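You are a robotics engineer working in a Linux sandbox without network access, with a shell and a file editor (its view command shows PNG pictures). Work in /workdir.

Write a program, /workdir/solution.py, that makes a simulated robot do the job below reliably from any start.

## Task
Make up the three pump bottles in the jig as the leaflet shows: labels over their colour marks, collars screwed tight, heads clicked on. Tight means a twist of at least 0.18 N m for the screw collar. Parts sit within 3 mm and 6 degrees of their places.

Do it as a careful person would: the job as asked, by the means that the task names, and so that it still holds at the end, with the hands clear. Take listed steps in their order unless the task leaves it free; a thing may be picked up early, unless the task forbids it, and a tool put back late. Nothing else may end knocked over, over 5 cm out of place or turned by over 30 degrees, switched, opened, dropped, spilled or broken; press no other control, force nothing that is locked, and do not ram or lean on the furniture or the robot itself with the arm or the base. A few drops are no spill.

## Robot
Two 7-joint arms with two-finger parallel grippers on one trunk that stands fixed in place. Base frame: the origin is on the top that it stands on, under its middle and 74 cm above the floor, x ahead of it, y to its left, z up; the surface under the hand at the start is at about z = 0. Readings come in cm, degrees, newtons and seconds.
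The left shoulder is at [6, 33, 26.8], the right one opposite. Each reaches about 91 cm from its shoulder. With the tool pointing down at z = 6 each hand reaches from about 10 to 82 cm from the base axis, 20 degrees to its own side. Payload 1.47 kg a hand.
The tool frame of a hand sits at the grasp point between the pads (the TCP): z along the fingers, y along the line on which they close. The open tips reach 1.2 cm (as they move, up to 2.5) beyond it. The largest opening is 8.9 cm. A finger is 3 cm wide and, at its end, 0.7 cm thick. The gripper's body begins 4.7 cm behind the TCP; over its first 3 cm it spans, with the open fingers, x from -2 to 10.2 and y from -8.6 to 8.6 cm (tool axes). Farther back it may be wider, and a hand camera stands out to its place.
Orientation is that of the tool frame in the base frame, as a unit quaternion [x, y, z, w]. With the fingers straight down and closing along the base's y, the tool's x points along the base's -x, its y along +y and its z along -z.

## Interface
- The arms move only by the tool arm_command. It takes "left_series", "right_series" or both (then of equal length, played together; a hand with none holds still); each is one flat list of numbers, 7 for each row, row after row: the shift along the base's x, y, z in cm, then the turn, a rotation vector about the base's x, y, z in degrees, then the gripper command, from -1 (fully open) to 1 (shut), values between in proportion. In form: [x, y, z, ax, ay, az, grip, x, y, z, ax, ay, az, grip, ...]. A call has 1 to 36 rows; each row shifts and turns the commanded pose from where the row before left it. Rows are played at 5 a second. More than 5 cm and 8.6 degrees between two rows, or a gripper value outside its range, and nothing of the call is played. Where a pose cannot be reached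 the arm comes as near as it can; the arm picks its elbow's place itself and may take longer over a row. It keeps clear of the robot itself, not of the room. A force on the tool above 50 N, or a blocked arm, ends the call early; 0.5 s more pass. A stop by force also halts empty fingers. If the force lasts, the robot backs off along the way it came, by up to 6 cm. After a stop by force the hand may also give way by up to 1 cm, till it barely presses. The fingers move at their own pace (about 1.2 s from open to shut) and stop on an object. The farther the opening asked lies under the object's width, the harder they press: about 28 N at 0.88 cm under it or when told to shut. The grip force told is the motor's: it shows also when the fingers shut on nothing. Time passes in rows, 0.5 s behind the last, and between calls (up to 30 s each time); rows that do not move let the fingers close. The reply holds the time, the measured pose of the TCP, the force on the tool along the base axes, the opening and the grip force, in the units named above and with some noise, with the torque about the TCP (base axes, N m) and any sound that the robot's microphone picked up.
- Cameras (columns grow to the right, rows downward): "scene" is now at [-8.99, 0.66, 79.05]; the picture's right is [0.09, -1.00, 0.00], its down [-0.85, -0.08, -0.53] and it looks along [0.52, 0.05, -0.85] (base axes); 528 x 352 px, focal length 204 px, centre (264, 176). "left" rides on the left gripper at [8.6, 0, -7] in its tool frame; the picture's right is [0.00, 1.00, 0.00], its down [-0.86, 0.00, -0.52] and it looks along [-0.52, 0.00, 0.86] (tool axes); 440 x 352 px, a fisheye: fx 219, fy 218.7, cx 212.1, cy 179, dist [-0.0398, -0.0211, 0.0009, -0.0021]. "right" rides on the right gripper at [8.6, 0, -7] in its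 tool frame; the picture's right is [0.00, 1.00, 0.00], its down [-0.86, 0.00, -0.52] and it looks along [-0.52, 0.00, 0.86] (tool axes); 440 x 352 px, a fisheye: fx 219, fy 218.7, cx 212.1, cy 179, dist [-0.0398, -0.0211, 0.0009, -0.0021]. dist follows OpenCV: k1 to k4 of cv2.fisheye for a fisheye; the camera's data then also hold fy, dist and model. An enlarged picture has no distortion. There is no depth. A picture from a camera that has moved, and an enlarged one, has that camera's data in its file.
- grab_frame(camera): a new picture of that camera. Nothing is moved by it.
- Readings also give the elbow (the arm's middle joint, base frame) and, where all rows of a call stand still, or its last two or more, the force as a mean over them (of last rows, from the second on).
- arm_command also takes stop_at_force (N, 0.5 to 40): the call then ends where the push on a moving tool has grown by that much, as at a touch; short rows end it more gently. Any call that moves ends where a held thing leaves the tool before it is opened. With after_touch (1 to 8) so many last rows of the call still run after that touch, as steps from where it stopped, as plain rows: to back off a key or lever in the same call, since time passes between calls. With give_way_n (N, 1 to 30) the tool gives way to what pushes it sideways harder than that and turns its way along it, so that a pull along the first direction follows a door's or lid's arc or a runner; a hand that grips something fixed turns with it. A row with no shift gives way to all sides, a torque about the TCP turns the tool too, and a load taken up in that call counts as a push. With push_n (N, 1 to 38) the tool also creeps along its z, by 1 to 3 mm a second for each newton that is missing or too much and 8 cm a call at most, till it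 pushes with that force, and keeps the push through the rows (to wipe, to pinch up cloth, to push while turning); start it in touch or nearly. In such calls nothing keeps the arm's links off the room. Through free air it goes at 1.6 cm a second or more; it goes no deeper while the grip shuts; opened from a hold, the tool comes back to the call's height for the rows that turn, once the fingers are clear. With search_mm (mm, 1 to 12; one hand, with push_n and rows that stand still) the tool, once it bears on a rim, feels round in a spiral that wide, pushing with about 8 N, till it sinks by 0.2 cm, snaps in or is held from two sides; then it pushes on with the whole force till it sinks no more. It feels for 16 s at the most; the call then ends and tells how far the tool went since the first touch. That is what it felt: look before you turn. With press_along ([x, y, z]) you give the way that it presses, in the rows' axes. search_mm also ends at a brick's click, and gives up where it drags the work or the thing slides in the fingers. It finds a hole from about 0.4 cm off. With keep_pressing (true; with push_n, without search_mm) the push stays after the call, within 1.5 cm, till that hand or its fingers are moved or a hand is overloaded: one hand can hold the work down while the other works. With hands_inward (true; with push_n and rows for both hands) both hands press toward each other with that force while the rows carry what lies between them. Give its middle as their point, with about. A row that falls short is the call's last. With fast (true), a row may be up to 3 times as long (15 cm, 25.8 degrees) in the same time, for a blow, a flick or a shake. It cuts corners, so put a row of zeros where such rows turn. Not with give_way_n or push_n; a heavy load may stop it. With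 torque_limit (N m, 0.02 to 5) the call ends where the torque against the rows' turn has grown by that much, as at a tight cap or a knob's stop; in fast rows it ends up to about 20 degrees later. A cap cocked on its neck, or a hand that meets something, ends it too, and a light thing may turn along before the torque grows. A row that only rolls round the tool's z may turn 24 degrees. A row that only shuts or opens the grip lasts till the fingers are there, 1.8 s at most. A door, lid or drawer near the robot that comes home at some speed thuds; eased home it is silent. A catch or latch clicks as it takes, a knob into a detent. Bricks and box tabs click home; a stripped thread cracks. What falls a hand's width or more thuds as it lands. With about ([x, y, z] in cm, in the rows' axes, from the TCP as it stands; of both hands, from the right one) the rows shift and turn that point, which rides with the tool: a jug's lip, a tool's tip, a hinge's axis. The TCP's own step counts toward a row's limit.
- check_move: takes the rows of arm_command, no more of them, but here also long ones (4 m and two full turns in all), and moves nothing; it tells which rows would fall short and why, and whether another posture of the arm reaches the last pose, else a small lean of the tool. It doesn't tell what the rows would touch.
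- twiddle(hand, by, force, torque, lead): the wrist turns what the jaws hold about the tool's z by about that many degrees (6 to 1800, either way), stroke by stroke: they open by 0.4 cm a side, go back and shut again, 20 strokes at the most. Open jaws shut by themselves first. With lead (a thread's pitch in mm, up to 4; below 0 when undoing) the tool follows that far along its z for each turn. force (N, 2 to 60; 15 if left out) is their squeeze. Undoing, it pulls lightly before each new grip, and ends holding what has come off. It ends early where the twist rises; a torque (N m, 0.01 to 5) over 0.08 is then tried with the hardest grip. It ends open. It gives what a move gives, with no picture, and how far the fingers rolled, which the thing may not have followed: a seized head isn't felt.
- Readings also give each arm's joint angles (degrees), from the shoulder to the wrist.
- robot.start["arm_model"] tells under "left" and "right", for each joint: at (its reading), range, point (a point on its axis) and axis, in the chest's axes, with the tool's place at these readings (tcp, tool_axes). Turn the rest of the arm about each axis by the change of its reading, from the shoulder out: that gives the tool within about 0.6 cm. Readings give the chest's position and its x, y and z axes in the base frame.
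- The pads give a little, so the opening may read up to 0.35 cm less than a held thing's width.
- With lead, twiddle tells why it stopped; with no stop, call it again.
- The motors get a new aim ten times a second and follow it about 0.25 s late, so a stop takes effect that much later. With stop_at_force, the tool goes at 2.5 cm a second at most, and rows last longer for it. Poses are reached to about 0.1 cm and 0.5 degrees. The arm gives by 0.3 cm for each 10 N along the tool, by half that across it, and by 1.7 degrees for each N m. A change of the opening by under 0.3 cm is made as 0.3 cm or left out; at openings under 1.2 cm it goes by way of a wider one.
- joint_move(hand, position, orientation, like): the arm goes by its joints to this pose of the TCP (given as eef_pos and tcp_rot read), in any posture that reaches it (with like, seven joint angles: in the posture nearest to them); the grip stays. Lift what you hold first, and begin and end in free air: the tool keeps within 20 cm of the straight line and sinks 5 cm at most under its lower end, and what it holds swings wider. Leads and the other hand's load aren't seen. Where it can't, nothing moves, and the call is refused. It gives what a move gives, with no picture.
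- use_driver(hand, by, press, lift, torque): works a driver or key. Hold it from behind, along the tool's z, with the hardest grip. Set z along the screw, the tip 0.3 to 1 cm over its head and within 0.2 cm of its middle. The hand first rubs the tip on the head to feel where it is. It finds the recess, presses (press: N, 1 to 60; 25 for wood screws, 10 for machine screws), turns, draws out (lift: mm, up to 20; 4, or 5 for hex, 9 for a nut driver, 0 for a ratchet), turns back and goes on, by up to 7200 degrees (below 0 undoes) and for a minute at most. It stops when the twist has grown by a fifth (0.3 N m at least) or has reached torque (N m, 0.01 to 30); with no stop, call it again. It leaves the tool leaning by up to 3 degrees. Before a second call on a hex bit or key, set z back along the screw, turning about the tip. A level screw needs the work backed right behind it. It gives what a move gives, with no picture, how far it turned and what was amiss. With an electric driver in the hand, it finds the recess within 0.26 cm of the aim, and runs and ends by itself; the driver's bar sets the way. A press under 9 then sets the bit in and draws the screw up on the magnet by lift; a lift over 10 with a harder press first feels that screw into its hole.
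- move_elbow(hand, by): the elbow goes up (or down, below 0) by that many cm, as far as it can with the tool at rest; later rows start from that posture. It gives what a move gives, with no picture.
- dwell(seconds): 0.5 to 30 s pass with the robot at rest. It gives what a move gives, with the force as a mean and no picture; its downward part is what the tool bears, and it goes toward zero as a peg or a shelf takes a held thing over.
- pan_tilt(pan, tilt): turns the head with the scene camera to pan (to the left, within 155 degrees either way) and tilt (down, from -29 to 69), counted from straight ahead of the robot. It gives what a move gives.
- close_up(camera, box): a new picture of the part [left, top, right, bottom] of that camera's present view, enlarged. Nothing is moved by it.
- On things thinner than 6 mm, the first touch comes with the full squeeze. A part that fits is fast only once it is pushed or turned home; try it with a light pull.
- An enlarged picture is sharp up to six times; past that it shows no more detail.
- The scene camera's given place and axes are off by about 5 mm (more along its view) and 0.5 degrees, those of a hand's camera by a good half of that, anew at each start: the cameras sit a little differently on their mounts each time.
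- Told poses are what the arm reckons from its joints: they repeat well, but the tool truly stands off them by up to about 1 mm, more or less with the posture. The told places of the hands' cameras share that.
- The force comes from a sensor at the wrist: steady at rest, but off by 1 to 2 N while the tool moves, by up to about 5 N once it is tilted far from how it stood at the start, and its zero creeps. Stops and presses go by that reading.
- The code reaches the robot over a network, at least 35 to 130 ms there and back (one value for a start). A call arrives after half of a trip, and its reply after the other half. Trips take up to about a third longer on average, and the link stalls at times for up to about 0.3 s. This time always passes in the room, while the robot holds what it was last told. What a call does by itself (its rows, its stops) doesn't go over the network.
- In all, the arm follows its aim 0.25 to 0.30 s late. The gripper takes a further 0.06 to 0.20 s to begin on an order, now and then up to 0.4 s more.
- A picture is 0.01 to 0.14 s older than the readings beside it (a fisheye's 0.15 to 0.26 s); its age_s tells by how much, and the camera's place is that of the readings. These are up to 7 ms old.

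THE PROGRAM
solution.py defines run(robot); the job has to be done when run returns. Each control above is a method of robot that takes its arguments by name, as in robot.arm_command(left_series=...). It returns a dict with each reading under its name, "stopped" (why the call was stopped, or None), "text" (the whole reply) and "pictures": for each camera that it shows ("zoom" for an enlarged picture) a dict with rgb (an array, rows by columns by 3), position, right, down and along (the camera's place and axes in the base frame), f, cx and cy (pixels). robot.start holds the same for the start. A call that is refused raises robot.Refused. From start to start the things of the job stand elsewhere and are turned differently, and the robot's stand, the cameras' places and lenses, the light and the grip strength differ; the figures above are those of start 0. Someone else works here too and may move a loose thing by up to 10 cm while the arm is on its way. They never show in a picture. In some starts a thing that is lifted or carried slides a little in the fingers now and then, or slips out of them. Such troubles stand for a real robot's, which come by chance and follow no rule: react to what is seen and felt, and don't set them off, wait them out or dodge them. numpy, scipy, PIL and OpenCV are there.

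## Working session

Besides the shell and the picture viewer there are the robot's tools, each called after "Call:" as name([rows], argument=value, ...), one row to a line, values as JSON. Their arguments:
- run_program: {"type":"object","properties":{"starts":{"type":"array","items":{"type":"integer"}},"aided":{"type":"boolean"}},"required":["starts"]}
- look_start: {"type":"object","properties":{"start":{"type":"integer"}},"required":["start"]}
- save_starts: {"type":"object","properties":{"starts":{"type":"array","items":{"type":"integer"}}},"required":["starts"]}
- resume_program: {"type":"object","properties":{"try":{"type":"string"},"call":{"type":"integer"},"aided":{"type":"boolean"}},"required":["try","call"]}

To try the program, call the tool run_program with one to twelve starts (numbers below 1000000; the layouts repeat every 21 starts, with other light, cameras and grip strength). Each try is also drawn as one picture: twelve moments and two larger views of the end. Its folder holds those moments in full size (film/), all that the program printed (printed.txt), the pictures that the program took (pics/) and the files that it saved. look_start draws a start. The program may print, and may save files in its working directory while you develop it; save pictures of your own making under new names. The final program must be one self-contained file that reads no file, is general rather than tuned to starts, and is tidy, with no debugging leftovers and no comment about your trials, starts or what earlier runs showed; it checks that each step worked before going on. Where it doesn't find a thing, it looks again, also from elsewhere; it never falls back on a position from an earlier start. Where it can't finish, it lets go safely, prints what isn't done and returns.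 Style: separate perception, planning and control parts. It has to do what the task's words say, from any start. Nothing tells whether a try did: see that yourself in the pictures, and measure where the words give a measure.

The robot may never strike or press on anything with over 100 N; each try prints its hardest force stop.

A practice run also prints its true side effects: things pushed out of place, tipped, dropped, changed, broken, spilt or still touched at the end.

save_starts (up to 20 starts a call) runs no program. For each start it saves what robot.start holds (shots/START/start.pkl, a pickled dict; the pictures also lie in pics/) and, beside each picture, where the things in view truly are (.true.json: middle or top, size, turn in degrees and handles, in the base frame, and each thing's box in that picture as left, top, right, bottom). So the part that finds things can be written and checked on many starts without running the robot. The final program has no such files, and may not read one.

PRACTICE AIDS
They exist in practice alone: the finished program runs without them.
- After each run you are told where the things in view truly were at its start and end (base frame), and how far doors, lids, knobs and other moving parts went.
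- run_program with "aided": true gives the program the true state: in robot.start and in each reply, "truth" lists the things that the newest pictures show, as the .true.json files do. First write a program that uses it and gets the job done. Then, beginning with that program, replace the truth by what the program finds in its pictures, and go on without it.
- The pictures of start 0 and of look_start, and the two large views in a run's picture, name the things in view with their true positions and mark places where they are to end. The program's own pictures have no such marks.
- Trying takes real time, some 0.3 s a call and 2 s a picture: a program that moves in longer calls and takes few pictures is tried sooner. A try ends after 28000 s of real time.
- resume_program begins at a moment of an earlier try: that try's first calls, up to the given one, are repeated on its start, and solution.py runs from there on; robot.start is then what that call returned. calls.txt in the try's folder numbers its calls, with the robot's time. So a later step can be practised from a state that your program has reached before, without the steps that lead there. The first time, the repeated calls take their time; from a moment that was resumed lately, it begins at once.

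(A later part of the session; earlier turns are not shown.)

```bash
cd /workdir && cat src/m_control.py src/p_eyes.py
```

```text
# ---------------------------------------------------------------------------------------------
# Control: the arms and their grippers.
# ---------------------------------------------------------------------------------------------

class Setback(Exception):
    """A step has not worked and can be tried anew; things may have moved `near` some place."""

    def __init__(self, reason, near=None):
        super().__init__(reason)
        self.near = near


class Refusal(Setback):
    """The robot has not taken an order."""


class Stuck(Exception):
    """The job cannot go on."""


class Link:
    """The connection to the robot, with its latest readings."""

    def __init__(self, robot):
        self.robot = robot
        self.readings = dict(robot.start)
        self.settled, self.clicks = True, 0

    def call(self, control, **arguments):
        try:
            reply = getattr(self.robot, control)(**arguments)
        except self.robot.Refused as refusal:
            raise Refusal(f"{control} was refused: {refusal}") from None
        self.readings.update(reply)
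        self.clicks += any(sound in (reply.get("heard") or "") for sound in ("snap", "click"))
        if control not in ("grab_frame", "close_up"):
            self.settled = control == "dwell"
        return reply

    def settle(self):
        if not self.settled:
            self.call("dwell", seconds=0.5)


class Arm:
    def __init__(self, link, name):
        self.link, self.name = link, name
        self.kin = Kinematics(link.readings["arm_model"][name], np.array(link.readings["chest position"]))
        self.opening = min(self.width, WIDEST)
        self.held, self.hold = None, None

    def _reading(self, what):
        return np.array(self.link.readings[f"{self.name}_{what}"], float)

    @property
    def tool(self):
        return pose(Rotation.from_quat(self._reading("tcp_rot")).as_matrix(), self._reading("eef_pos"))

    @property
    def joints(self):
        return np.radians(self._reading("joint angles"))

    @property
    def width(self):
        return float(self._reading("grip_width"))

    @property
    def force(self):
        return self._reading("force")

    @property
    def holding(self):
        """Whether the part that was taken is still between the fingers."""
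        return self.held is not None and self.width > max(self.hold.width - 0.55, self.hold.width / 2)

    @property
    def held_pose(self):
        return self.tool @ inverse(self.hold.tool)

    def load(self):
        """Spheres round the hand and the part in it, in the tool frame."""
        spheres = hand_spheres(self.width)
        if self.held is None:
            return spheres
        return np.vstack([spheres, carried(inverse(self.hold.tool), self.held.kind.spheres)])

    def play(self, rows, **options):
        grip = float(np.clip(1 - 2 * self.opening / WIDEST, -1, 1))
        series = [float(v) for row in rows for v in (*row, grip)]
        return self.link.call("arm_command", **{f"{self.name}_series": series}, **options)

    def set_opening(self, width):
        self.opening = width
        self.play([np.zeros(6)])

    def _line(self, goal, step, **options):
        """Moves the tool straight toward a pose, `step` cm a row; returns why it was stopped, or None."""
        start = self.tool
        distance, degrees = gap(start, goal)
        count = max(1, math.ceil(max(distance / step, degrees / 6)))
        row = np.append(goal[:3, 3] - start[:3, 3], np.degrees(rot_log(goal[:3, :3] @ start[:3, :3].T))) / count
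        for first in range(0, count, 36):
            stopped = self.play([row] * min(36, count - first), **options)["stopped"]
            if stopped:
                return stopped
        return None

    def move(self, goal, step=1.5):
        stopped = self._line(goal, step)
        if stopped:
            raise Setback(f"the {self.name} hand was {stopped}")

    def touch(self, goal, force, step=0.4):
        """Moves toward a pose till the push has grown by `force`; tells whether it has."""
        stopped = self._line(goal, step, stop_at_force=force)
        self.link.settle()
        if self.held and not self.holding:
            raise Setback(f"the {self.held.name} has left the fingers")
        return bool(stopped)

    def place(self, goal, point=(0, 0, 0)):
        """Brings the tool to a pose through free air, and takes out the error left at a point that rides with it."""
        self.move(goal)
        self.link.settle()
        for _ in range(2):
            miss = apply(goal, point) - apply(self.tool, point)
            if 0.06 < np.linalg.norm(miss) < 1:
                self.play([(*miss, 0, 0, 0)])
                self.link.settle()
        distance, degrees = gap(self.tool, goal)
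        if distance > 0.4 or degrees > 2:
            raise Setback(f"the {self.name} hand stays {distance:.1f} cm and {degrees:.0f} degrees off its aim")

    def roll(self, degrees):
        """Turns the tool about the vertical."""
        self.move(pose(turn(UP, degrees) @ self.tool[:3, :3], self.tool[:3, 3]))
        self.link.settle()

    def twiddle(self, degrees, torque, lead):
        """Turns what is between the fingers, stroke by stroke; tells whether the twist reached the torque."""
        reply = self.link.call("twiddle", hand=self.name, by=degrees, force=20, torque=torque, lead=lead)
        self.opening = self.width
        return "torque" in (reply["stopped"] or "")

    def travel(self, route):
        """Goes through some postures; tells whether the arm has taken each of them."""
        for q in route:
            T = self.kin.tool(q[None])[0]
            try:
                reply = self.link.call("joint_move", hand=self.name, position=T[:3, 3].tolist(),
                                       orientation=Rotation.from_matrix(T[:3, :3]).as_quat().tolist(),
                                       like=np.degrees(q).tolist())
            except Refusal:
                return False
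            if reply["stopped"] or gap(self.tool, T)[0] > 1.5:
                raise Setback(f"the {self.name} arm was stopped on its way: {reply['stopped']}")
            wanted, taken = self.kin.spheres(np.array([q, self.joints]), Planner.HAND_BULK)
            if np.linalg.norm(wanted - taken, axis=1).max() > 5:
                print("other posture", np.degrees(q), np.degrees(self.joints))  # DEV
                return False
        return True


class Mover:
    """Takes one arm to a station while the other keeps out of its way."""

    def __init__(self, planner):
        self.planner = planner
        self.resting = set()

    def go(self, station):
        arm, other = station.arm, self.planner.other(station.arm)
        busy = arm.kin.spheres(np.vstack([arm.joints, station.trace[::2]]), Planner.HAND_BULK)
        standing = other.kin.spheres(other.joints[None], Planner.HAND_BULK)[:, np.count_nonzero(other.kin.link_of < 2):]
        if other not in self.resting or sphere_gaps(standing, busy[1:].reshape(-1, 4))[0] < 8:
            if not self.park(other, busy.reshape(-1, 4)):
                self.planner.rule_out(station)
                self.planner.widen_berth()
                raise Setback(f"the {other.name} arm has no place to wait")
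        if not self._travel(station):
            self.resting.discard(other)
            raise Setback(f"the {arm.name} arm finds no free way")

    def park(self, arm, busy=None):
        """Takes an arm to a place of rest; tells whether it has come there."""
        for _ in range(3):
            station = self.planner.rest(arm, busy)
            if station and self._travel(station):
                self.resting.add(arm)
                return True
        return False

    def _travel(self, station):
        """Tells whether the arm has come to the station; if not, that station is not chosen again."""
        arm = station.arm
        self.resting.discard(arm)
        for stride in (100, 45):
            route = self.planner.route(arm, station.trace[0], stride)
            if route and arm.travel(route):
                return True
        self.planner.rule_out(station)
        return False


# ---------------------------------------------------------------------------------------------
# Looking: moves the cameras and keeps the world up to date.
# ---------------------------------------------------------------------------------------------

class Cameras:
    """Takes pictures."""

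    def __init__(self, link, arms):
        self.link, self.arms = link, {arm.name: arm for arm in arms}
        self.cameras = {name: Camera(name) for name in ("scene", *self.arms)}
        self.pictures = dict(link.readings["pictures"])

    def _view(self, name, picture):
        spheres = [arm.kin.spheres(arm.joints[None], hand_spheres(arm.width))[0] for arm in self.arms.values()]
        if name in self.arms:
            told = self.arms[name].tool @ CAMERA_MOUNT
        else:
            told = pose(axes(picture["along"], picture["right"]), picture["position"])
        return View(self.cameras[name], picture, told, np.vstack(spheres))

    def whole(self, name):
        self.link.settle()
        self.pictures[name] = self.link.call("grab_frame", camera=name)["pictures"][name]
        return self._view(name, self.pictures[name])

    def close(self, name, point, radius):
        """An enlarged picture of a ball of that radius round a point."""
        self.link.settle()
        frame = self._view(name, self.pictures[name])
        local = frame.local(point)
        half = np.clip(frame.focal[0] * radius / np.linalg.norm(local), frame.size[0] / 12, frame.size[1] / 2 - 1)
        middle = np.clip(frame.pixels(local), half, frame.size - half)
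        reply = self.link.call("close_up", camera=name, box=[*map(float, middle - half), *map(float, middle + half)])
        return self._view(name, reply["pictures"]["zoom"])

    def find_world(self):
        """A first rough world from the head's camera, which looks about if it has to."""
        for aim in (None, (0, 55), (25, 55), (-25, 55), (0, 40)):
            if aim:
                self.link.call("pan_tilt", pan=aim[0], tilt=aim[1])
            view = self.whole("scene")
            bench, score = find_bench(view)
            if score > 0.4:
                return World(bench, find_leaflet(view, bench))
        raise Stuck("the board with the jig is not to be seen")


def toward(azimuth):
    """Rates the sides from which a camera may look by their nearness to one side."""
    return lambda side: abs(wrap(side - azimuth)) / 30


def apart(azimuths):
    """Rates the sides from which a camera may look by how much they differ from some others."""
    return lambda side: sum(max(0, 110 - abs(wrap(side - azimuth))) / 25 for azimuth in azimuths)


class Eyes:
    """Finds and measures things with the hands' cameras."""

    GLIMPSED, FOUND, SURE = 0.22, 0.33, 0.5
    FEWEST_POINTS = 30
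    # Places on the bench to look at, each with the side to look from.
    SWEEPS = (((3, 32, 0), (-8, 34, -90), (0, 30, 180), (-8, 0, 0), (3, 0, 180), (3, -32, 0), (-8, -34, 90), (0, -30, 180)),
              ((20, 34, 90), (0, 50, 0), (-25, 45, 0), (-24, 16, 60), (-24, -16, -60), (-22, -48, 45), (20, -32, -90),
               (10, -10, -90), (10, 10, 90)))

    def __init__(self, cameras, mover):
        self.cameras, self.mover = cameras, mover
        self.planner, self.world, self.arms = mover.planner, mover.planner.world, mover.planner.arms
        self.views, self.missed = [], set()

    def _go(self, target, distance, azimuth_cost, slants=(27, 42), beyond=None, arm=None):
        """Takes a hand's camera to a view of a point, if possible the nearer hand's; returns its arm."""
        arms = sorted(self.arms, key=lambda a: math.dist(a.kin.shoulder, target) - 10 * (a not in self.mover.resting))
        for farther, chosen in itertools.product((0, 3, 7, 12), [arm] if arm else arms):
            station = self.planner.viewpoint([chosen], target, distance + farther, azimuth_cost, slants, beyond)
            try:
                if station:
                    self.mover.go(station)
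                    return chosen
            except Setback as setback:
                print(f"Trying another viewpoint: {setback}.")
        raise Setback("no camera can be brought to look")

    def calibrate(self, arm):
        """Finds the jig and the errors of a hand's camera together, from views all round the jig."""
        world, camera, views = self.world, self.cameras.cameras[arm.name], []
        target = apply(world.bench, JigTop.middle)
        for side in (180, 90, 0, -90, 135, 45, -45, -135):
            self._go(target, 32, toward(bearing(arm.kin.shoulder - target) + side), (22, 35), arm=arm)
            views.append(self.cameras.close(arm.name, target, 15))
            self.views.append(self.cameras.whole(arm.name))
            if len(views) >= 4:
                fit = Fit(JigTop, centre_jig(views[-4], world.bench), views, None, (2, 2, 0.05, 0.05, 0.05, 3),
                          (1, 0.6, 0.3, 0.2, 0.15), cameras=[camera])
                if fit.score > self.SURE:
                    world.bench, world.doubt = fit.T, 0.0
                    return balance(camera, views, world.bench)
                camera.correction = np.eye(4)
        raise Setback(f"the {arm.name} camera does not make out the jig")

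    def read_marks(self):
        world, views = self.world, []
        target = apply(world.bench, (JIG_SPAN[0][0] - 1, 0, JIG_TOP - 1))
        for azimuth in (150, 210, 180, 120, 240):
            arm = self._go(target, 26, toward(azimuth), (45, 55))
            views.append(self.cameras.close(arm.name, target, 13))
            world.marks = read_marks(world, views)
            if world.marks:
                return
        raise Setback("the colour marks cannot be read")

    def survey(self):
        """Looks for the parts whose places are not known, till all are found or all places are searched."""
        world, ruled_out = self.world, []
        searches = [functools.partial(self._sweep, sweep) for sweep in self.SWEEPS]
        searches.insert(world.last_seen is None, functools.partial(self._look_round, apply(world.bench, (1, 0, 4))))
        if world.last_seen is not None and math.dist(world.last_seen[:2], world.bench[:2, 3]) > 12:
            searches.insert(0, functools.partial(self._look_round, world.grounded(world.last_seen) + 2 * UP))
        for search in itertools.takewhile(lambda _: world.missing(), searches):
            search(ruled_out)
        world.surveyed, world.last_seen, self.views = True, None, []

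    def _sweep(self, sweep, ruled_out):
        """Looks for the missing parts in wide views of many places."""
        for x, y, side in sweep:
            arm = self._go(apply(self.world.bench, (x, y, 2)), 40, toward(side), (15, 27))
            self.views.append(self.cameras.whole(arm.name))
        for part in self.world.missing():
            self._take_best(candidates(self.world, part, self.views, ruled_out), ruled_out)

    def _look_round(self, place, ruled_out):
        """Looks for the missing parts from all sides of one place, where long ones may have lodged anyhow."""
        world, close = self.world, []
        for side, slants in ((180, (15, 27)), (0, (15, 27)), (90, (5, 15)), (-70, (27, 42))):
            arm = self._go(place, 37, toward(side), slants)
            self.views.append(self.cameras.whole(arm.name))
            close.append(self.cameras.close(arm.name, place, 17))
        for part in world.missing():
            if not (part.kind.long and self._take_best(hunt(world, part, place, close), ruled_out)):
                self._take_best(candidates(world, part, self.views + close, ruled_out), ruled_out)

    def _take_best(self, found, ruled_out):
        """Adds the best of some scored parts to the world, after a closer look if in doubt; tells whether there was one."""
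        for score, part in found:
            print("candidate", part.name, round(score, 2), part.middle, part.pocket, part.lodged)  # DEV
            if score < self.GLIMPSED:
                break
            if score > self.SURE and part.pocket is None and self.world.last_seen is None or self.locate(part):
                self.world.parts.append(part)
                return True
            ruled_out.append(part)
        return False

    def _close_view(self, arm, part):
        return self.cameras.close(arm.name, part.middle, part.shape.size + 1.5)

    def locate(self, part):
        """Measures a part from near by, and which way round it is; tells whether it is there.

        Once such a part has been missed, the sides from which it is looked at vary.
        """
        world, views, side, found = self.world, [], None, False
        shunned = [self.planner.random.uniform(0, 360)] if part.name in self.missed else []
        while len(views) < (5 if found else 3):
            cost = apart([bearing(view.eye - part.middle) for view in views] or shunned) if side is None else toward(side)
            arm = self._go(part.middle, 18 + 1.3 * part.shape.size, cost, (27, 42) if side is None else (42, 55), part)
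            views.append(self._close_view(arm, part))
            if len(views) > 1:
                fit = measure(world, part, views[-3:])
                print("locate", part.name, fit and (round(fit.score, 2), np.array(list(fit.scores.values())), apply(fit.T, part.kind.middle), round(angle(fit.T[:3, 2], UP))))  # DEV
                found = bool(fit) and fit.score > self.FOUND and sum(s > self.GLIMPSED for s in fit.scores.values()) > 1
            if found:
                part.T = fit.T
                side = side_to_see(world, part, views)
                if side is None:
                    break
        if not found:
            self.missed.add(part.name)
        return found

    def confirm(self, arm, part):
        """Takes a last look at a part from the hand that is about to touch it, unless other things hide it."""
        spread = (0.3, 0.3, 0.05, 0.2, 0.2, 3)
        fit = refit(self.world, part, [self._close_view(arm, part)], spread)
        distance, degrees = gap(fit.T, part.T)
        print("confirm", part.name, round(fit.score, 2), fit.T[:3, 3] - part.T[:3, 3], round(degrees, 1), fit.T[:3, 3])  # DEV
        if fit.count < self.FEWEST_POINTS:
            return
        if fit.score < self.GLIMPSED or distance > 0.5:
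            raise Setback(f"the {part.name} is not where it was", part.middle)
        part.T = fit.T

    def measure_hold(self, arm):
        """Finds how the part now sits in the hand."""
        part, T = arm.held, arm.held_pose
        view = self.cameras.close(arm.name, apply(T, part.kind.middle), part.kind.size + 1.5)
        if not arm.holding:
            raise Setback(f"the {part.name} has left the fingers")
        found = fit_in_hand(part, T, view, arm.tool, arm.hold.width)
        if found is not T: print("in hand", part.name, apply(found, part.kind.middle) - apply(T, part.kind.middle), gap(found, T)[1])  # DEV
        arm.hold = arm.hold.moved(inverse(found) @ arm.tool)

    def aim(self, arm, pocket):
        """The shift from where a held part's seat was thought to be to where its hand's camera sees it."""
        world, kind = self.world, arm.held.kind
        before, support = world.seat(kind, pocket)[:3, 3], world.under(kind, pocket)
        things, spread = [Thing(kind.name, kind.pieces, arm.held_pose)], (0.3, 0.3, 0.02, 0.1, 0.1, 3)
        if support:
            fit = refit(world, support, [self._close_view(arm, support)], spread, hidden_by=things)
            print("aim", support.name, round(fit.score, 2), fit.T[:3, 3] - support.T[:3, 3], fit.T[:3, 3])  # DEV
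            if fit.count < self.FEWEST_POINTS:
                return np.zeros(3)
            if fit.score < self.GLIMPSED:
                support.checked = False
                raise Setback(f"the {support.name} is not to be seen in its place")
            support.T = fit.T
            return world.seat(kind, pocket)[:3, 3] - before
        view = self.cameras.close(arm.name, before + kind.entry * UP, 9)
        fit = Fit(JigTop, world.bench, [view], None, spread, FINE, [view.cover(things + world.parts)])
        shift = apply(fit.T @ inverse(world.bench), before) - before
        print("aim jig", round(fit.score, 2), shift)  # DEV
        return shift * (1, 1, 0) * (fit.score > self.FOUND)

    def inspect(self, parts):
        """Measures mounted parts from two sides."""
        world, views = self.world, {part: [] for part in parts}
        target = np.mean([part.middle for part in parts], axis=0)
        for azimuth in (135, 225):
            arm = self._go(target - 3 * world.bench[:3, 0], 24, toward(azimuth), (45, 55))
            for part in parts:
                views[part].append(self._close_view(arm, part))
        for part in parts:
            fit = measure(world, part, views[part])
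            print("inspect", part.name, part.pocket, round(fit.score, 2), fit.T[:3, 3] - world.seat(part.kind, part.pocket)[:3, 3], round(angle(fit.T[:3, 2], UP), 1), round(wrap(bearing(fit.T[:3, 0]) - 180), 1))  # DEV
            if fit.score > self.FOUND:
                part.T = fit.T
                if part.kind is BOTTLE:
                    turn_to_label(world, part, views[part])
            elif not self.locate(part):
                world.parts.remove(part)
                raise Setback(f"the {part.name} is not in its place", part.middle)
```

```bash
cd /workdir && cat src/q_skills.py src/r_job.py
```

```text
# ---------------------------------------------------------------------------------------------
# Skills: the single steps of the job.
# ---------------------------------------------------------------------------------------------

def spiral(step, rings):
    """Level offsets round a point, the nearest first."""
    return [np.zeros(3)] + [ring * step * level(60 * k / ring) for ring in range(1, rings + 1) for k in range(6 * ring)]


class Skills:
    SQUEEZE = 0.95
    TIGHT, STILL_TIGHT, LEAD = 0.3, 0.25, 3.0
    HARDEST_PRESS, GIVE = 38.0, 0.06
    FAR_OFF = 5.0
    POCKET_PLAY, LONGEST_TURN = 2.0, 110.0

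    def __init__(self, eyes, handling):
        self.eyes, self.handling = eyes, handling
        self.mover, self.world = eyes.mover, eyes.world

    def pick(self, part, station, hold):
        """Grasps a part and lifts it above the other parts."""
        arm, (high, ready, grasp, _) = station.arm, station.poses
        self.mover.go(station)
        arm.set_opening(hold.opening)
        self.handling.failed_grasps.append(grasp)
        way_in = [high]
        try:
            self._approach(arm, ready, part)
            self.eyes.confirm(arm, part)
            _, ready, grasp, lifted = self.handling.pick_course(part, hold)
            arm.place(ready)
            way_in.append(ready)
            short = self._approach(arm, grasp, part)
            self._grip(arm, hold.width, part)
        except Setback:
            arm.set_opening(hold.opening)
            for T in reversed(way_in):
                arm.move(T)
            raise
        self.handling.failed_grasps.pop()
        self.world.parts.remove(part)
        arm.held, arm.hold = part, hold.moved(drawn_back(hold.tool, short))
        arm.move(lifted)

    @staticmethod
    def _approach(arm, goal, part):
        """Moves the fingers gently toward a part; returns by how much a touch has kept them short of `goal`."""
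        touched = arm.touch(goal, 5, step=0.5)
        short = max((goal[:3, 3] - arm.tool[:3, 3]) @ goal[:3, 2], 0.0) * touched
        if short > -BRUSHING:
            raise Setback(f"the hand met something on its way to the {part.name}", part.middle)
        return short

    def _grip(self, arm, width, part):
        arm.set_opening(width - self.SQUEEZE)
        print("grip", part.name, width, arm.width)  # DEV
        if abs(arm.width - width) > min(0.35, width / 2):
            raise Setback(f"the fingers have not got the {part.name} as they should", part.middle)

    def put(self, arm, goals):
        """Takes the held part to one of the goals and lets it go there."""
        part = arm.held
        self.eyes.measure_hold(arm)
        found = self.handling.put_station(arm, part, arm.hold, goals)
        if not found:
            raise Setback(f"the {part.name} cannot be put down as it is held")
        station, goal = found
        self.mover.go(station)
        self.eyes.measure_hold(arm)
        if goal.pocket is not None:
            goal = goal.moved(self.eyes.aim(arm, goal.pocket))
        above, release, clear, away = self.handling.put_course(part, arm.hold, goal)
        if gap(release, station.poses[1])[1] > 8:
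            raise Setback(f"the {part.name} has turned in the fingers")
        clicks = arm.link.clicks
        try:
            if goal.pocket is None:
                self._set_down(arm, above, release, goal)
            else:
                self._fit_on(arm, above, release, goal)
        except Setback:
            arm.move(shifted(arm.tool, (above[2, 3] - arm.tool[2, 3]) * UP))
            raise
        offset = arm.tool[:3, 3] - release[:3, 3]
        arm.set_opening(arm.hold.width + RELEASE)
        arm.held = None
        part = Part(part.kind, goal.rest, part.colour, goal.propped, goal.pocket)
        part.fast = part.kind is HEAD and arm.link.clicks > clicks
        self.world.parts.append(part)
        arm.move(shifted(clear, offset), step=0.8)
        arm.move(shifted(away, offset))

    @staticmethod
    def _set_down(arm, above, release, goal):
        """Lowers the held part till it bears, which it does early if it has slid down in the fingers."""
        arm.move(above)
        for force in (4, 8):
            arm.touch(shifted(release, -0.5 * UP * (goal.fall == 0)), force, step=0.3)
            print("set down", arm.tool[2, 3] - release[2, 3])  # DEV
            if arm.tool[2, 3] - release[2, 3] < 1.0:
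                return
        if goal.propped:
            raise Setback(f"the {arm.held.name} does not go back into its hole")

    def _fit_on(self, arm, above, release, goal):
        """Lowers the held part onto its seat; where it meets a rim, tries again a little to the side."""
        kind = arm.held.kind
        arm.move(above)
        height = max(kind.entry - goal.fall, 0)
        foot = apply(inverse(arm.hold.tool), kind.bottom * UP)
        for offset in spiral(0.15, 2):
            arm.place(shifted(release, offset + (height + 0.6) * UP), foot)
            height = self._sink(arm, shifted(release, offset), goal.fall)
            if height < kind.caught:
                return
            if height > self.FAR_OFF:
                break
            arm.move(shifted(arm.tool, 0.6 * UP))
        raise Setback(f"the {arm.held.name} does not go into its place")

    def _sink(self, arm, release, fall):
        """Pushes the held part down, the harder as long as it yields; returns how far above `release` it ends."""
        kind, height = arm.held.kind, math.inf
        for force in kind.pushes:
            arm.touch(shifted(release, -(0.3 + self.GIVE * force) * UP * (fall == 0)), force, step=0.3)
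            before, height = height, arm.tool[2, 3] - release[2, 3]
            print("fit", arm.held.name, (arm.tool - release)[:2, 3], force, round(height, 2), arm.force)  # DEV
            if not kind.caught / 2 < height < min(max(before - 0.03, 1.5 * kind.caught), self.FAR_OFF):
                break
        return height

    @contextlib.contextmanager
    def _over(self, part, depth, opening, yaws=range(0, 360, 15), rolls=()):
        """Brings a hand straight over a mounted part, and lifts it away afterwards.

        Yields the arm and the tool pose in which the finger tips are `depth` below the part's top.
        """
        height = part.T[2, 3] + part.kind.top - depth + finger_reach(opening)
        station = self.handling.overhead_station(part, height, yaws, rolls, opening)
        if not station:
            raise Setback(f"no hand can get over the {part.name}")
        arm, work = station.arm, station.poses[1].copy()
        self.mover.go(station)
        arm.set_opening(opening)
        self.eyes.confirm(arm, part)
        work[:2, 3] = part.T[:2, 3]
        try:
            arm.place(shifted(work, (depth + 1) * UP))
            yield arm, work
        finally:
            if abs(arm.opening - opening) > 0.3:
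                arm.set_opening(opening)
            arm.move(shifted(arm.tool, 7 * UP))

    def screw(self, collar):
        """Turns a collar down till the twist tells that it is tight."""
        with self._over(collar, 1.35, COLLAR.width + 1.5, rolls=(125, 0, -125, 0)) as (arm, work):
            self._approach(arm, work, collar)
            self._grip(arm, COLLAR.width, collar)
            arm.touch(shifted(work, -1.0 * UP), 4, step=0.2)
            print("collar touch", arm.tool[2, 3] - work[2, 3])  # DEV
            if not any(arm.twiddle(720, self.TIGHT, self.LEAD) for _ in range(3)):
                raise Setback("the collar does not get tight")

    def retighten(self, collar, head):
        """Turns a collar on as far as the spout above it lets the fingers; tells whether it is tight."""
        spout, stroke = bearing(head.T[:3, 0]), 36
        yaws = (spout + stroke / 2, spout + stroke / 2 + 180)
        with self._over(collar, 1.0, COLLAR.width + 1.5, yaws, [-stroke]) as (arm, work):
            self._approach(arm, work, collar)
            self._grip(arm, COLLAR.width, collar)
            reply = arm.play([(0, 0, 0, 0, 0, -1)] * stroke, torque_limit=self.STILL_TIGHT)
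            print("retighten", round(gap(arm.tool, work)[1], 1), reply["stopped"], reply[arm.name + "_wrist_torque"])  # DEV
            arm.roll(self.POCKET_PLAY)
            return "torque" in (reply["stopped"] or "")

    def press(self, head):
        """Pushes a head home with the tips of the shut fingers, which roll to and fro so that it does not jam."""
        rolling = [(0, 0, 0, 0, 0, roll) for roll in (5, 5, -5, -5, -5, -5, 5, 5)]
        with self._over(head, 0, 0, rolls=(10, -10, 0)) as (arm, work):
            if not arm.touch(shifted(work, -1.0 * UP), 3, step=0.2):
                raise Setback("the head is not on its stem", head.middle)
            print("head touch", arm.tool[2, 3] - work[2, 3])  # DEV
            unloaded, clicks, depth = arm.force[2], arm.link.clicks, 0.0
            for _ in range(12):
                push = arm.force[2] - unloaded
                step = np.clip(self.GIVE * (self.HARDEST_PRESS - push), 0, 0.35)
                drift = np.clip(work[:2, 3] - arm.tool[:2, 3], -0.1, 0.1)
                arm.play([(*drift, -step, 0, 0, 0), *rolling * int(push > 10), np.zeros(6), np.zeros(6)])
                depth += step
                print("  press", arm.tool[:3, 3] - work[:3, 3], arm.force)  # DEV
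                if arm.link.clicks > clicks:
                    break
            rise = arm.tool[2, 3] - finger_reach(0) - HEAD.top - self.world.seat(HEAD, head.pocket)[2, 3]
            arm.play([(0, 0, (depth + 0.5) / 6, 0, 0, 0)] * 6)
            print("pressed", round(rise, 2), arm.link.clicks - clicks)  # DEV
            if arm.link.clicks == clicks and rise > 0.15:
                raise Setback("the head does not click home")

    def turn_spout(self, head):
        """Turns a head that is home toward the front, and leaves its bottle in the middle of its play."""
        spout = bearing(head.T[:3, 0])
        front = bearing(self.world.seat(HEAD, head.pocket)[:3, 0])
        planned = np.clip(wrap(front - spout), -self.LONGEST_TURN, self.LONGEST_TURN)
        with self._over(head, 1.15, HEAD.width + 1.4, (spout, spout + 180), [planned]) as (arm, work):
            self._approach(arm, work, head)
            self._grip(arm, HEAD.width, head)
            degrees = planned + wrap(spout - bearing(head.T[:3, 0]))
            play = math.copysign(self.POCKET_PLAY, degrees)
            arm.roll(degrees + play)
            arm.roll(-play)
            head.T = pose(turn(UP, degrees) @ head.T[:3, :3], head.T[:3, 3])


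# ---------------------------------------------------------------------------------------------
# The job: the leaflet's steps in their order.
# ---------------------------------------------------------------------------------------------

class Job:
    MOST_STEPS, MOST_REPEATS, MOST_SETBACKS, TRIES_AS_PLANNED = 200, 6, 50, 2
    SEATED, UPRIGHT, FACING = 0.25, 6.0, 3.0

    def __init__(self, robot):
        self.link = Link(robot)
        self.arms = [Arm(self.link, name) for name in ("left", "right")]
        cameras = Cameras(self.link, self.arms)
        self.world = cameras.find_world()
        planner = Planner(self.world, self.arms)
        self.mover, self.handling = Mover(planner), Handling(planner)
        self.eyes = Eyes(cameras, self.mover)
        self.skills = Skills(self.eyes, self.handling)
        self.setbacks = collections.Counter()
        self.errand, self.tries = [], 0
        self.jolted = set(range(len(POCKET_PLACES)))

    def do(self):
        for arm in self.arms:
            self.attempt(self.eyes.calibrate, arm)
        self.attempt(self.eyes.read_marks)
        if not any(self.attempt(self.advance) for _ in range(self.MOST_STEPS)):
            raise Stuck("the work does not come to an end")

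    def attempt(self, step, *arguments):
        """Repeats a step till it goes through, unless there are too many setbacks."""
        while True:
            try:
                return step(*arguments)
            except Setback as setback:
                self.take_stock(setback)
                occasion = str(setback), sum(part.pocket is not None for part in self.world.parts)
                self.setbacks[occasion] += 1
                if self.setbacks[occasion] > self.MOST_REPEATS or self.setbacks.total() > self.MOST_SETBACKS:
                    raise Stuck(str(setback)) from None

    def take_stock(self, setback):
        """Notes what a setback has made uncertain."""
        print(f"Setback: {setback}.")
        self.link.call("dwell", seconds=1.0)
        if setback.near is not None:
            self.world.unsettle(setback.near)
        for arm in self.arms:
            if arm.held and not arm.holding:
                self.world.unsettle(apply(arm.held_pose, arm.held.kind.middle))
                arm.held = None

    def advance(self):
        """Takes the next step of the job; tells whether none was left."""
        holder = next((arm for arm in self.arms if arm.held), None)
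        if holder:
            self.skills.put(holder, self.destinations(holder))
        elif not self.world.surveyed:
            self.eyes.survey()
        else:
            return not (any(self.work_on(kind) for kind in STACK) or self.try_collars())
        return False

    def destinations(self, arm):
        """Where the held part is to go: as planned; failing that, back to where it was; failing that, anywhere."""
        self.tries += 1
        if self.tries <= self.TRIES_AS_PLANNED:
            return self.errand
        back = [Goal(arm.held.T, 0, 2, propped=arm.held.propped)] * (self.tries == self.TRIES_AS_PLANNED + 1)
        return back + self.handling.refuges(arm.held, arm.held_pose[:3, :3])

    def work_on(self, kind):
        """Takes the next step with the parts of one kind; tells whether there was one."""
        world = self.world
        mounted = [part for part in world.parts if part.kind is kind and part.pocket is not None]
        perched = next((part for part in mounted if kind.perch and not part.fast), None)
        unchecked = [part for part in mounted if not part.checked and not world.covered(part)]
        if perched:
            self.fasten(perched)
        elif world.loose(kind):
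            self.fetch(world.loose(kind))
        elif world.vacant(kind):
            world.surveyed = False
            raise Setback(f"one {kind.name} is not to be found")
        elif unchecked:
            self.check(unchecked)
        else:
            return False
        return True

    def fetch(self, parts):
        """Picks up one of the parts; first those that block a pocket or lie awkwardly."""
        for part in sorted(parts, key=lambda p: (not (p.kind is BOTTLE and p.propped), p.tilt < 35, -p.middle[1])):
            if not self.eyes.locate(part):
                raise Setback(f"the {part.name} is no longer where it was", part.middle)
            plan = self.handling.plan(part, [k for k in self.world.vacant(part.kind) if self.world.suits(part, k)])
            if plan:
                station, hold, goals = plan
                print("plan", part.name, part.T[:3, 3], round(part.tilt), station.arm.name, "cost %.1f w %.1f pitch %.0f" % (station.cost, hold.width, angle(hold.tool[:3, 2], -UP)), "mount" if goals[0].pocket is not None else "stage")  # DEV
                self.errand, self.tries = goals, 0
                return self.skills.pick(part, station, hold)
        raise Setback(f"no {parts[0].kind.name} can be grasped")

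    def fasten(self, part):
        """Screws a collar tight or presses a head home; where that fails, looks how the part sits."""
        self.jolted.add(part.pocket)
        try:
            (self.skills.screw if part.kind is COLLAR else self.skills.press)(part)
        except Setback:
            self.check([part])
            raise
        part.T[2, 3] = self.world.seat(part.kind, part.pocket)[2, 3]
        part.fast, part.checked = True, False

    def check(self, parts):
        """Looks whether mounted parts sit as they should, and has those that do not done again."""
        self.eyes.inspect(parts)
        for part in parts:
            kind, seat = part.kind, self.world.seat(part.kind, part.pocket)
            rise, askew = part.T[2, 3] - seat[2, 3], abs(wrap(bearing(part.T[:3, 0]) - bearing(seat[:3, 0])))
            if rise > self.SEATED or part.tilt > self.UPRIGHT or kind is BOTTLE and askew > 45:
                print(f"The {part.name} does not sit right.")
                part.fast = False
                if not kind.perch or rise > kind.perch + kind.caught + self.SEATED or part.tilt > 2 * self.UPRIGHT:
                    part.pocket = None
            elif kind is HEAD and part.fast and askew > self.FACING:
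                if askew > 15:
                    self.jolted.add(part.pocket)
                self.skills.turn_spout(part)
            else:
                part.checked = True
                self.world.line_up(part)

    def try_collars(self):
        """Makes sure of the collars, which work on a head can shake loose; tells whether there was one to try."""
        pockets = sorted(self.jolted)
        for pocket in pockets:
            head = self.world.mounted(HEAD, pocket)
            head.checked = False
            if self.skills.retighten(self.world.mounted(COLLAR, pocket), head):
                self.jolted.remove(pocket)
        return bool(pockets)

    def withdraw(self):
        """Lays down what is still held and takes the hands away."""
        for arm in sorted(self.arms * 3, key=lambda arm: not arm.held):
            try:
                if arm.holding:
                    self.tries = max(self.tries, self.TRIES_AS_PLANNED)
                    self.skills.put(arm, self.destinations(arm))
                if arm not in self.mover.resting:
                    self.mover.park(arm)
            except Setback as setback:
                self.take_stock(setback)

    def undone(self):
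        """The names of the parts that are not known to be mounted as they should."""
        names = []
        for pocket, side in enumerate(("left", "middle", "right")):
            for kind in STACK:
                part = self.world.mounted(kind, pocket)
                if not part or kind.perch and not part.fast or not (part.checked or self.world.covered(part)):
                    names.append(f"the {side} {kind.name}")
        return names


def run(robot):
    try:
        job = Job(robot)
    except (Setback, Stuck) as reason:
        print(f"Nothing is done: {reason}.")
        return
    try:
        job.do()
    except Stuck as reason:
        print(f"Giving up: {reason}.")
    job.withdraw()
    print(f"Not done: the mounting of {', '.join(job.undone())}." if job.undone() else "All three bottles are made up.")
```

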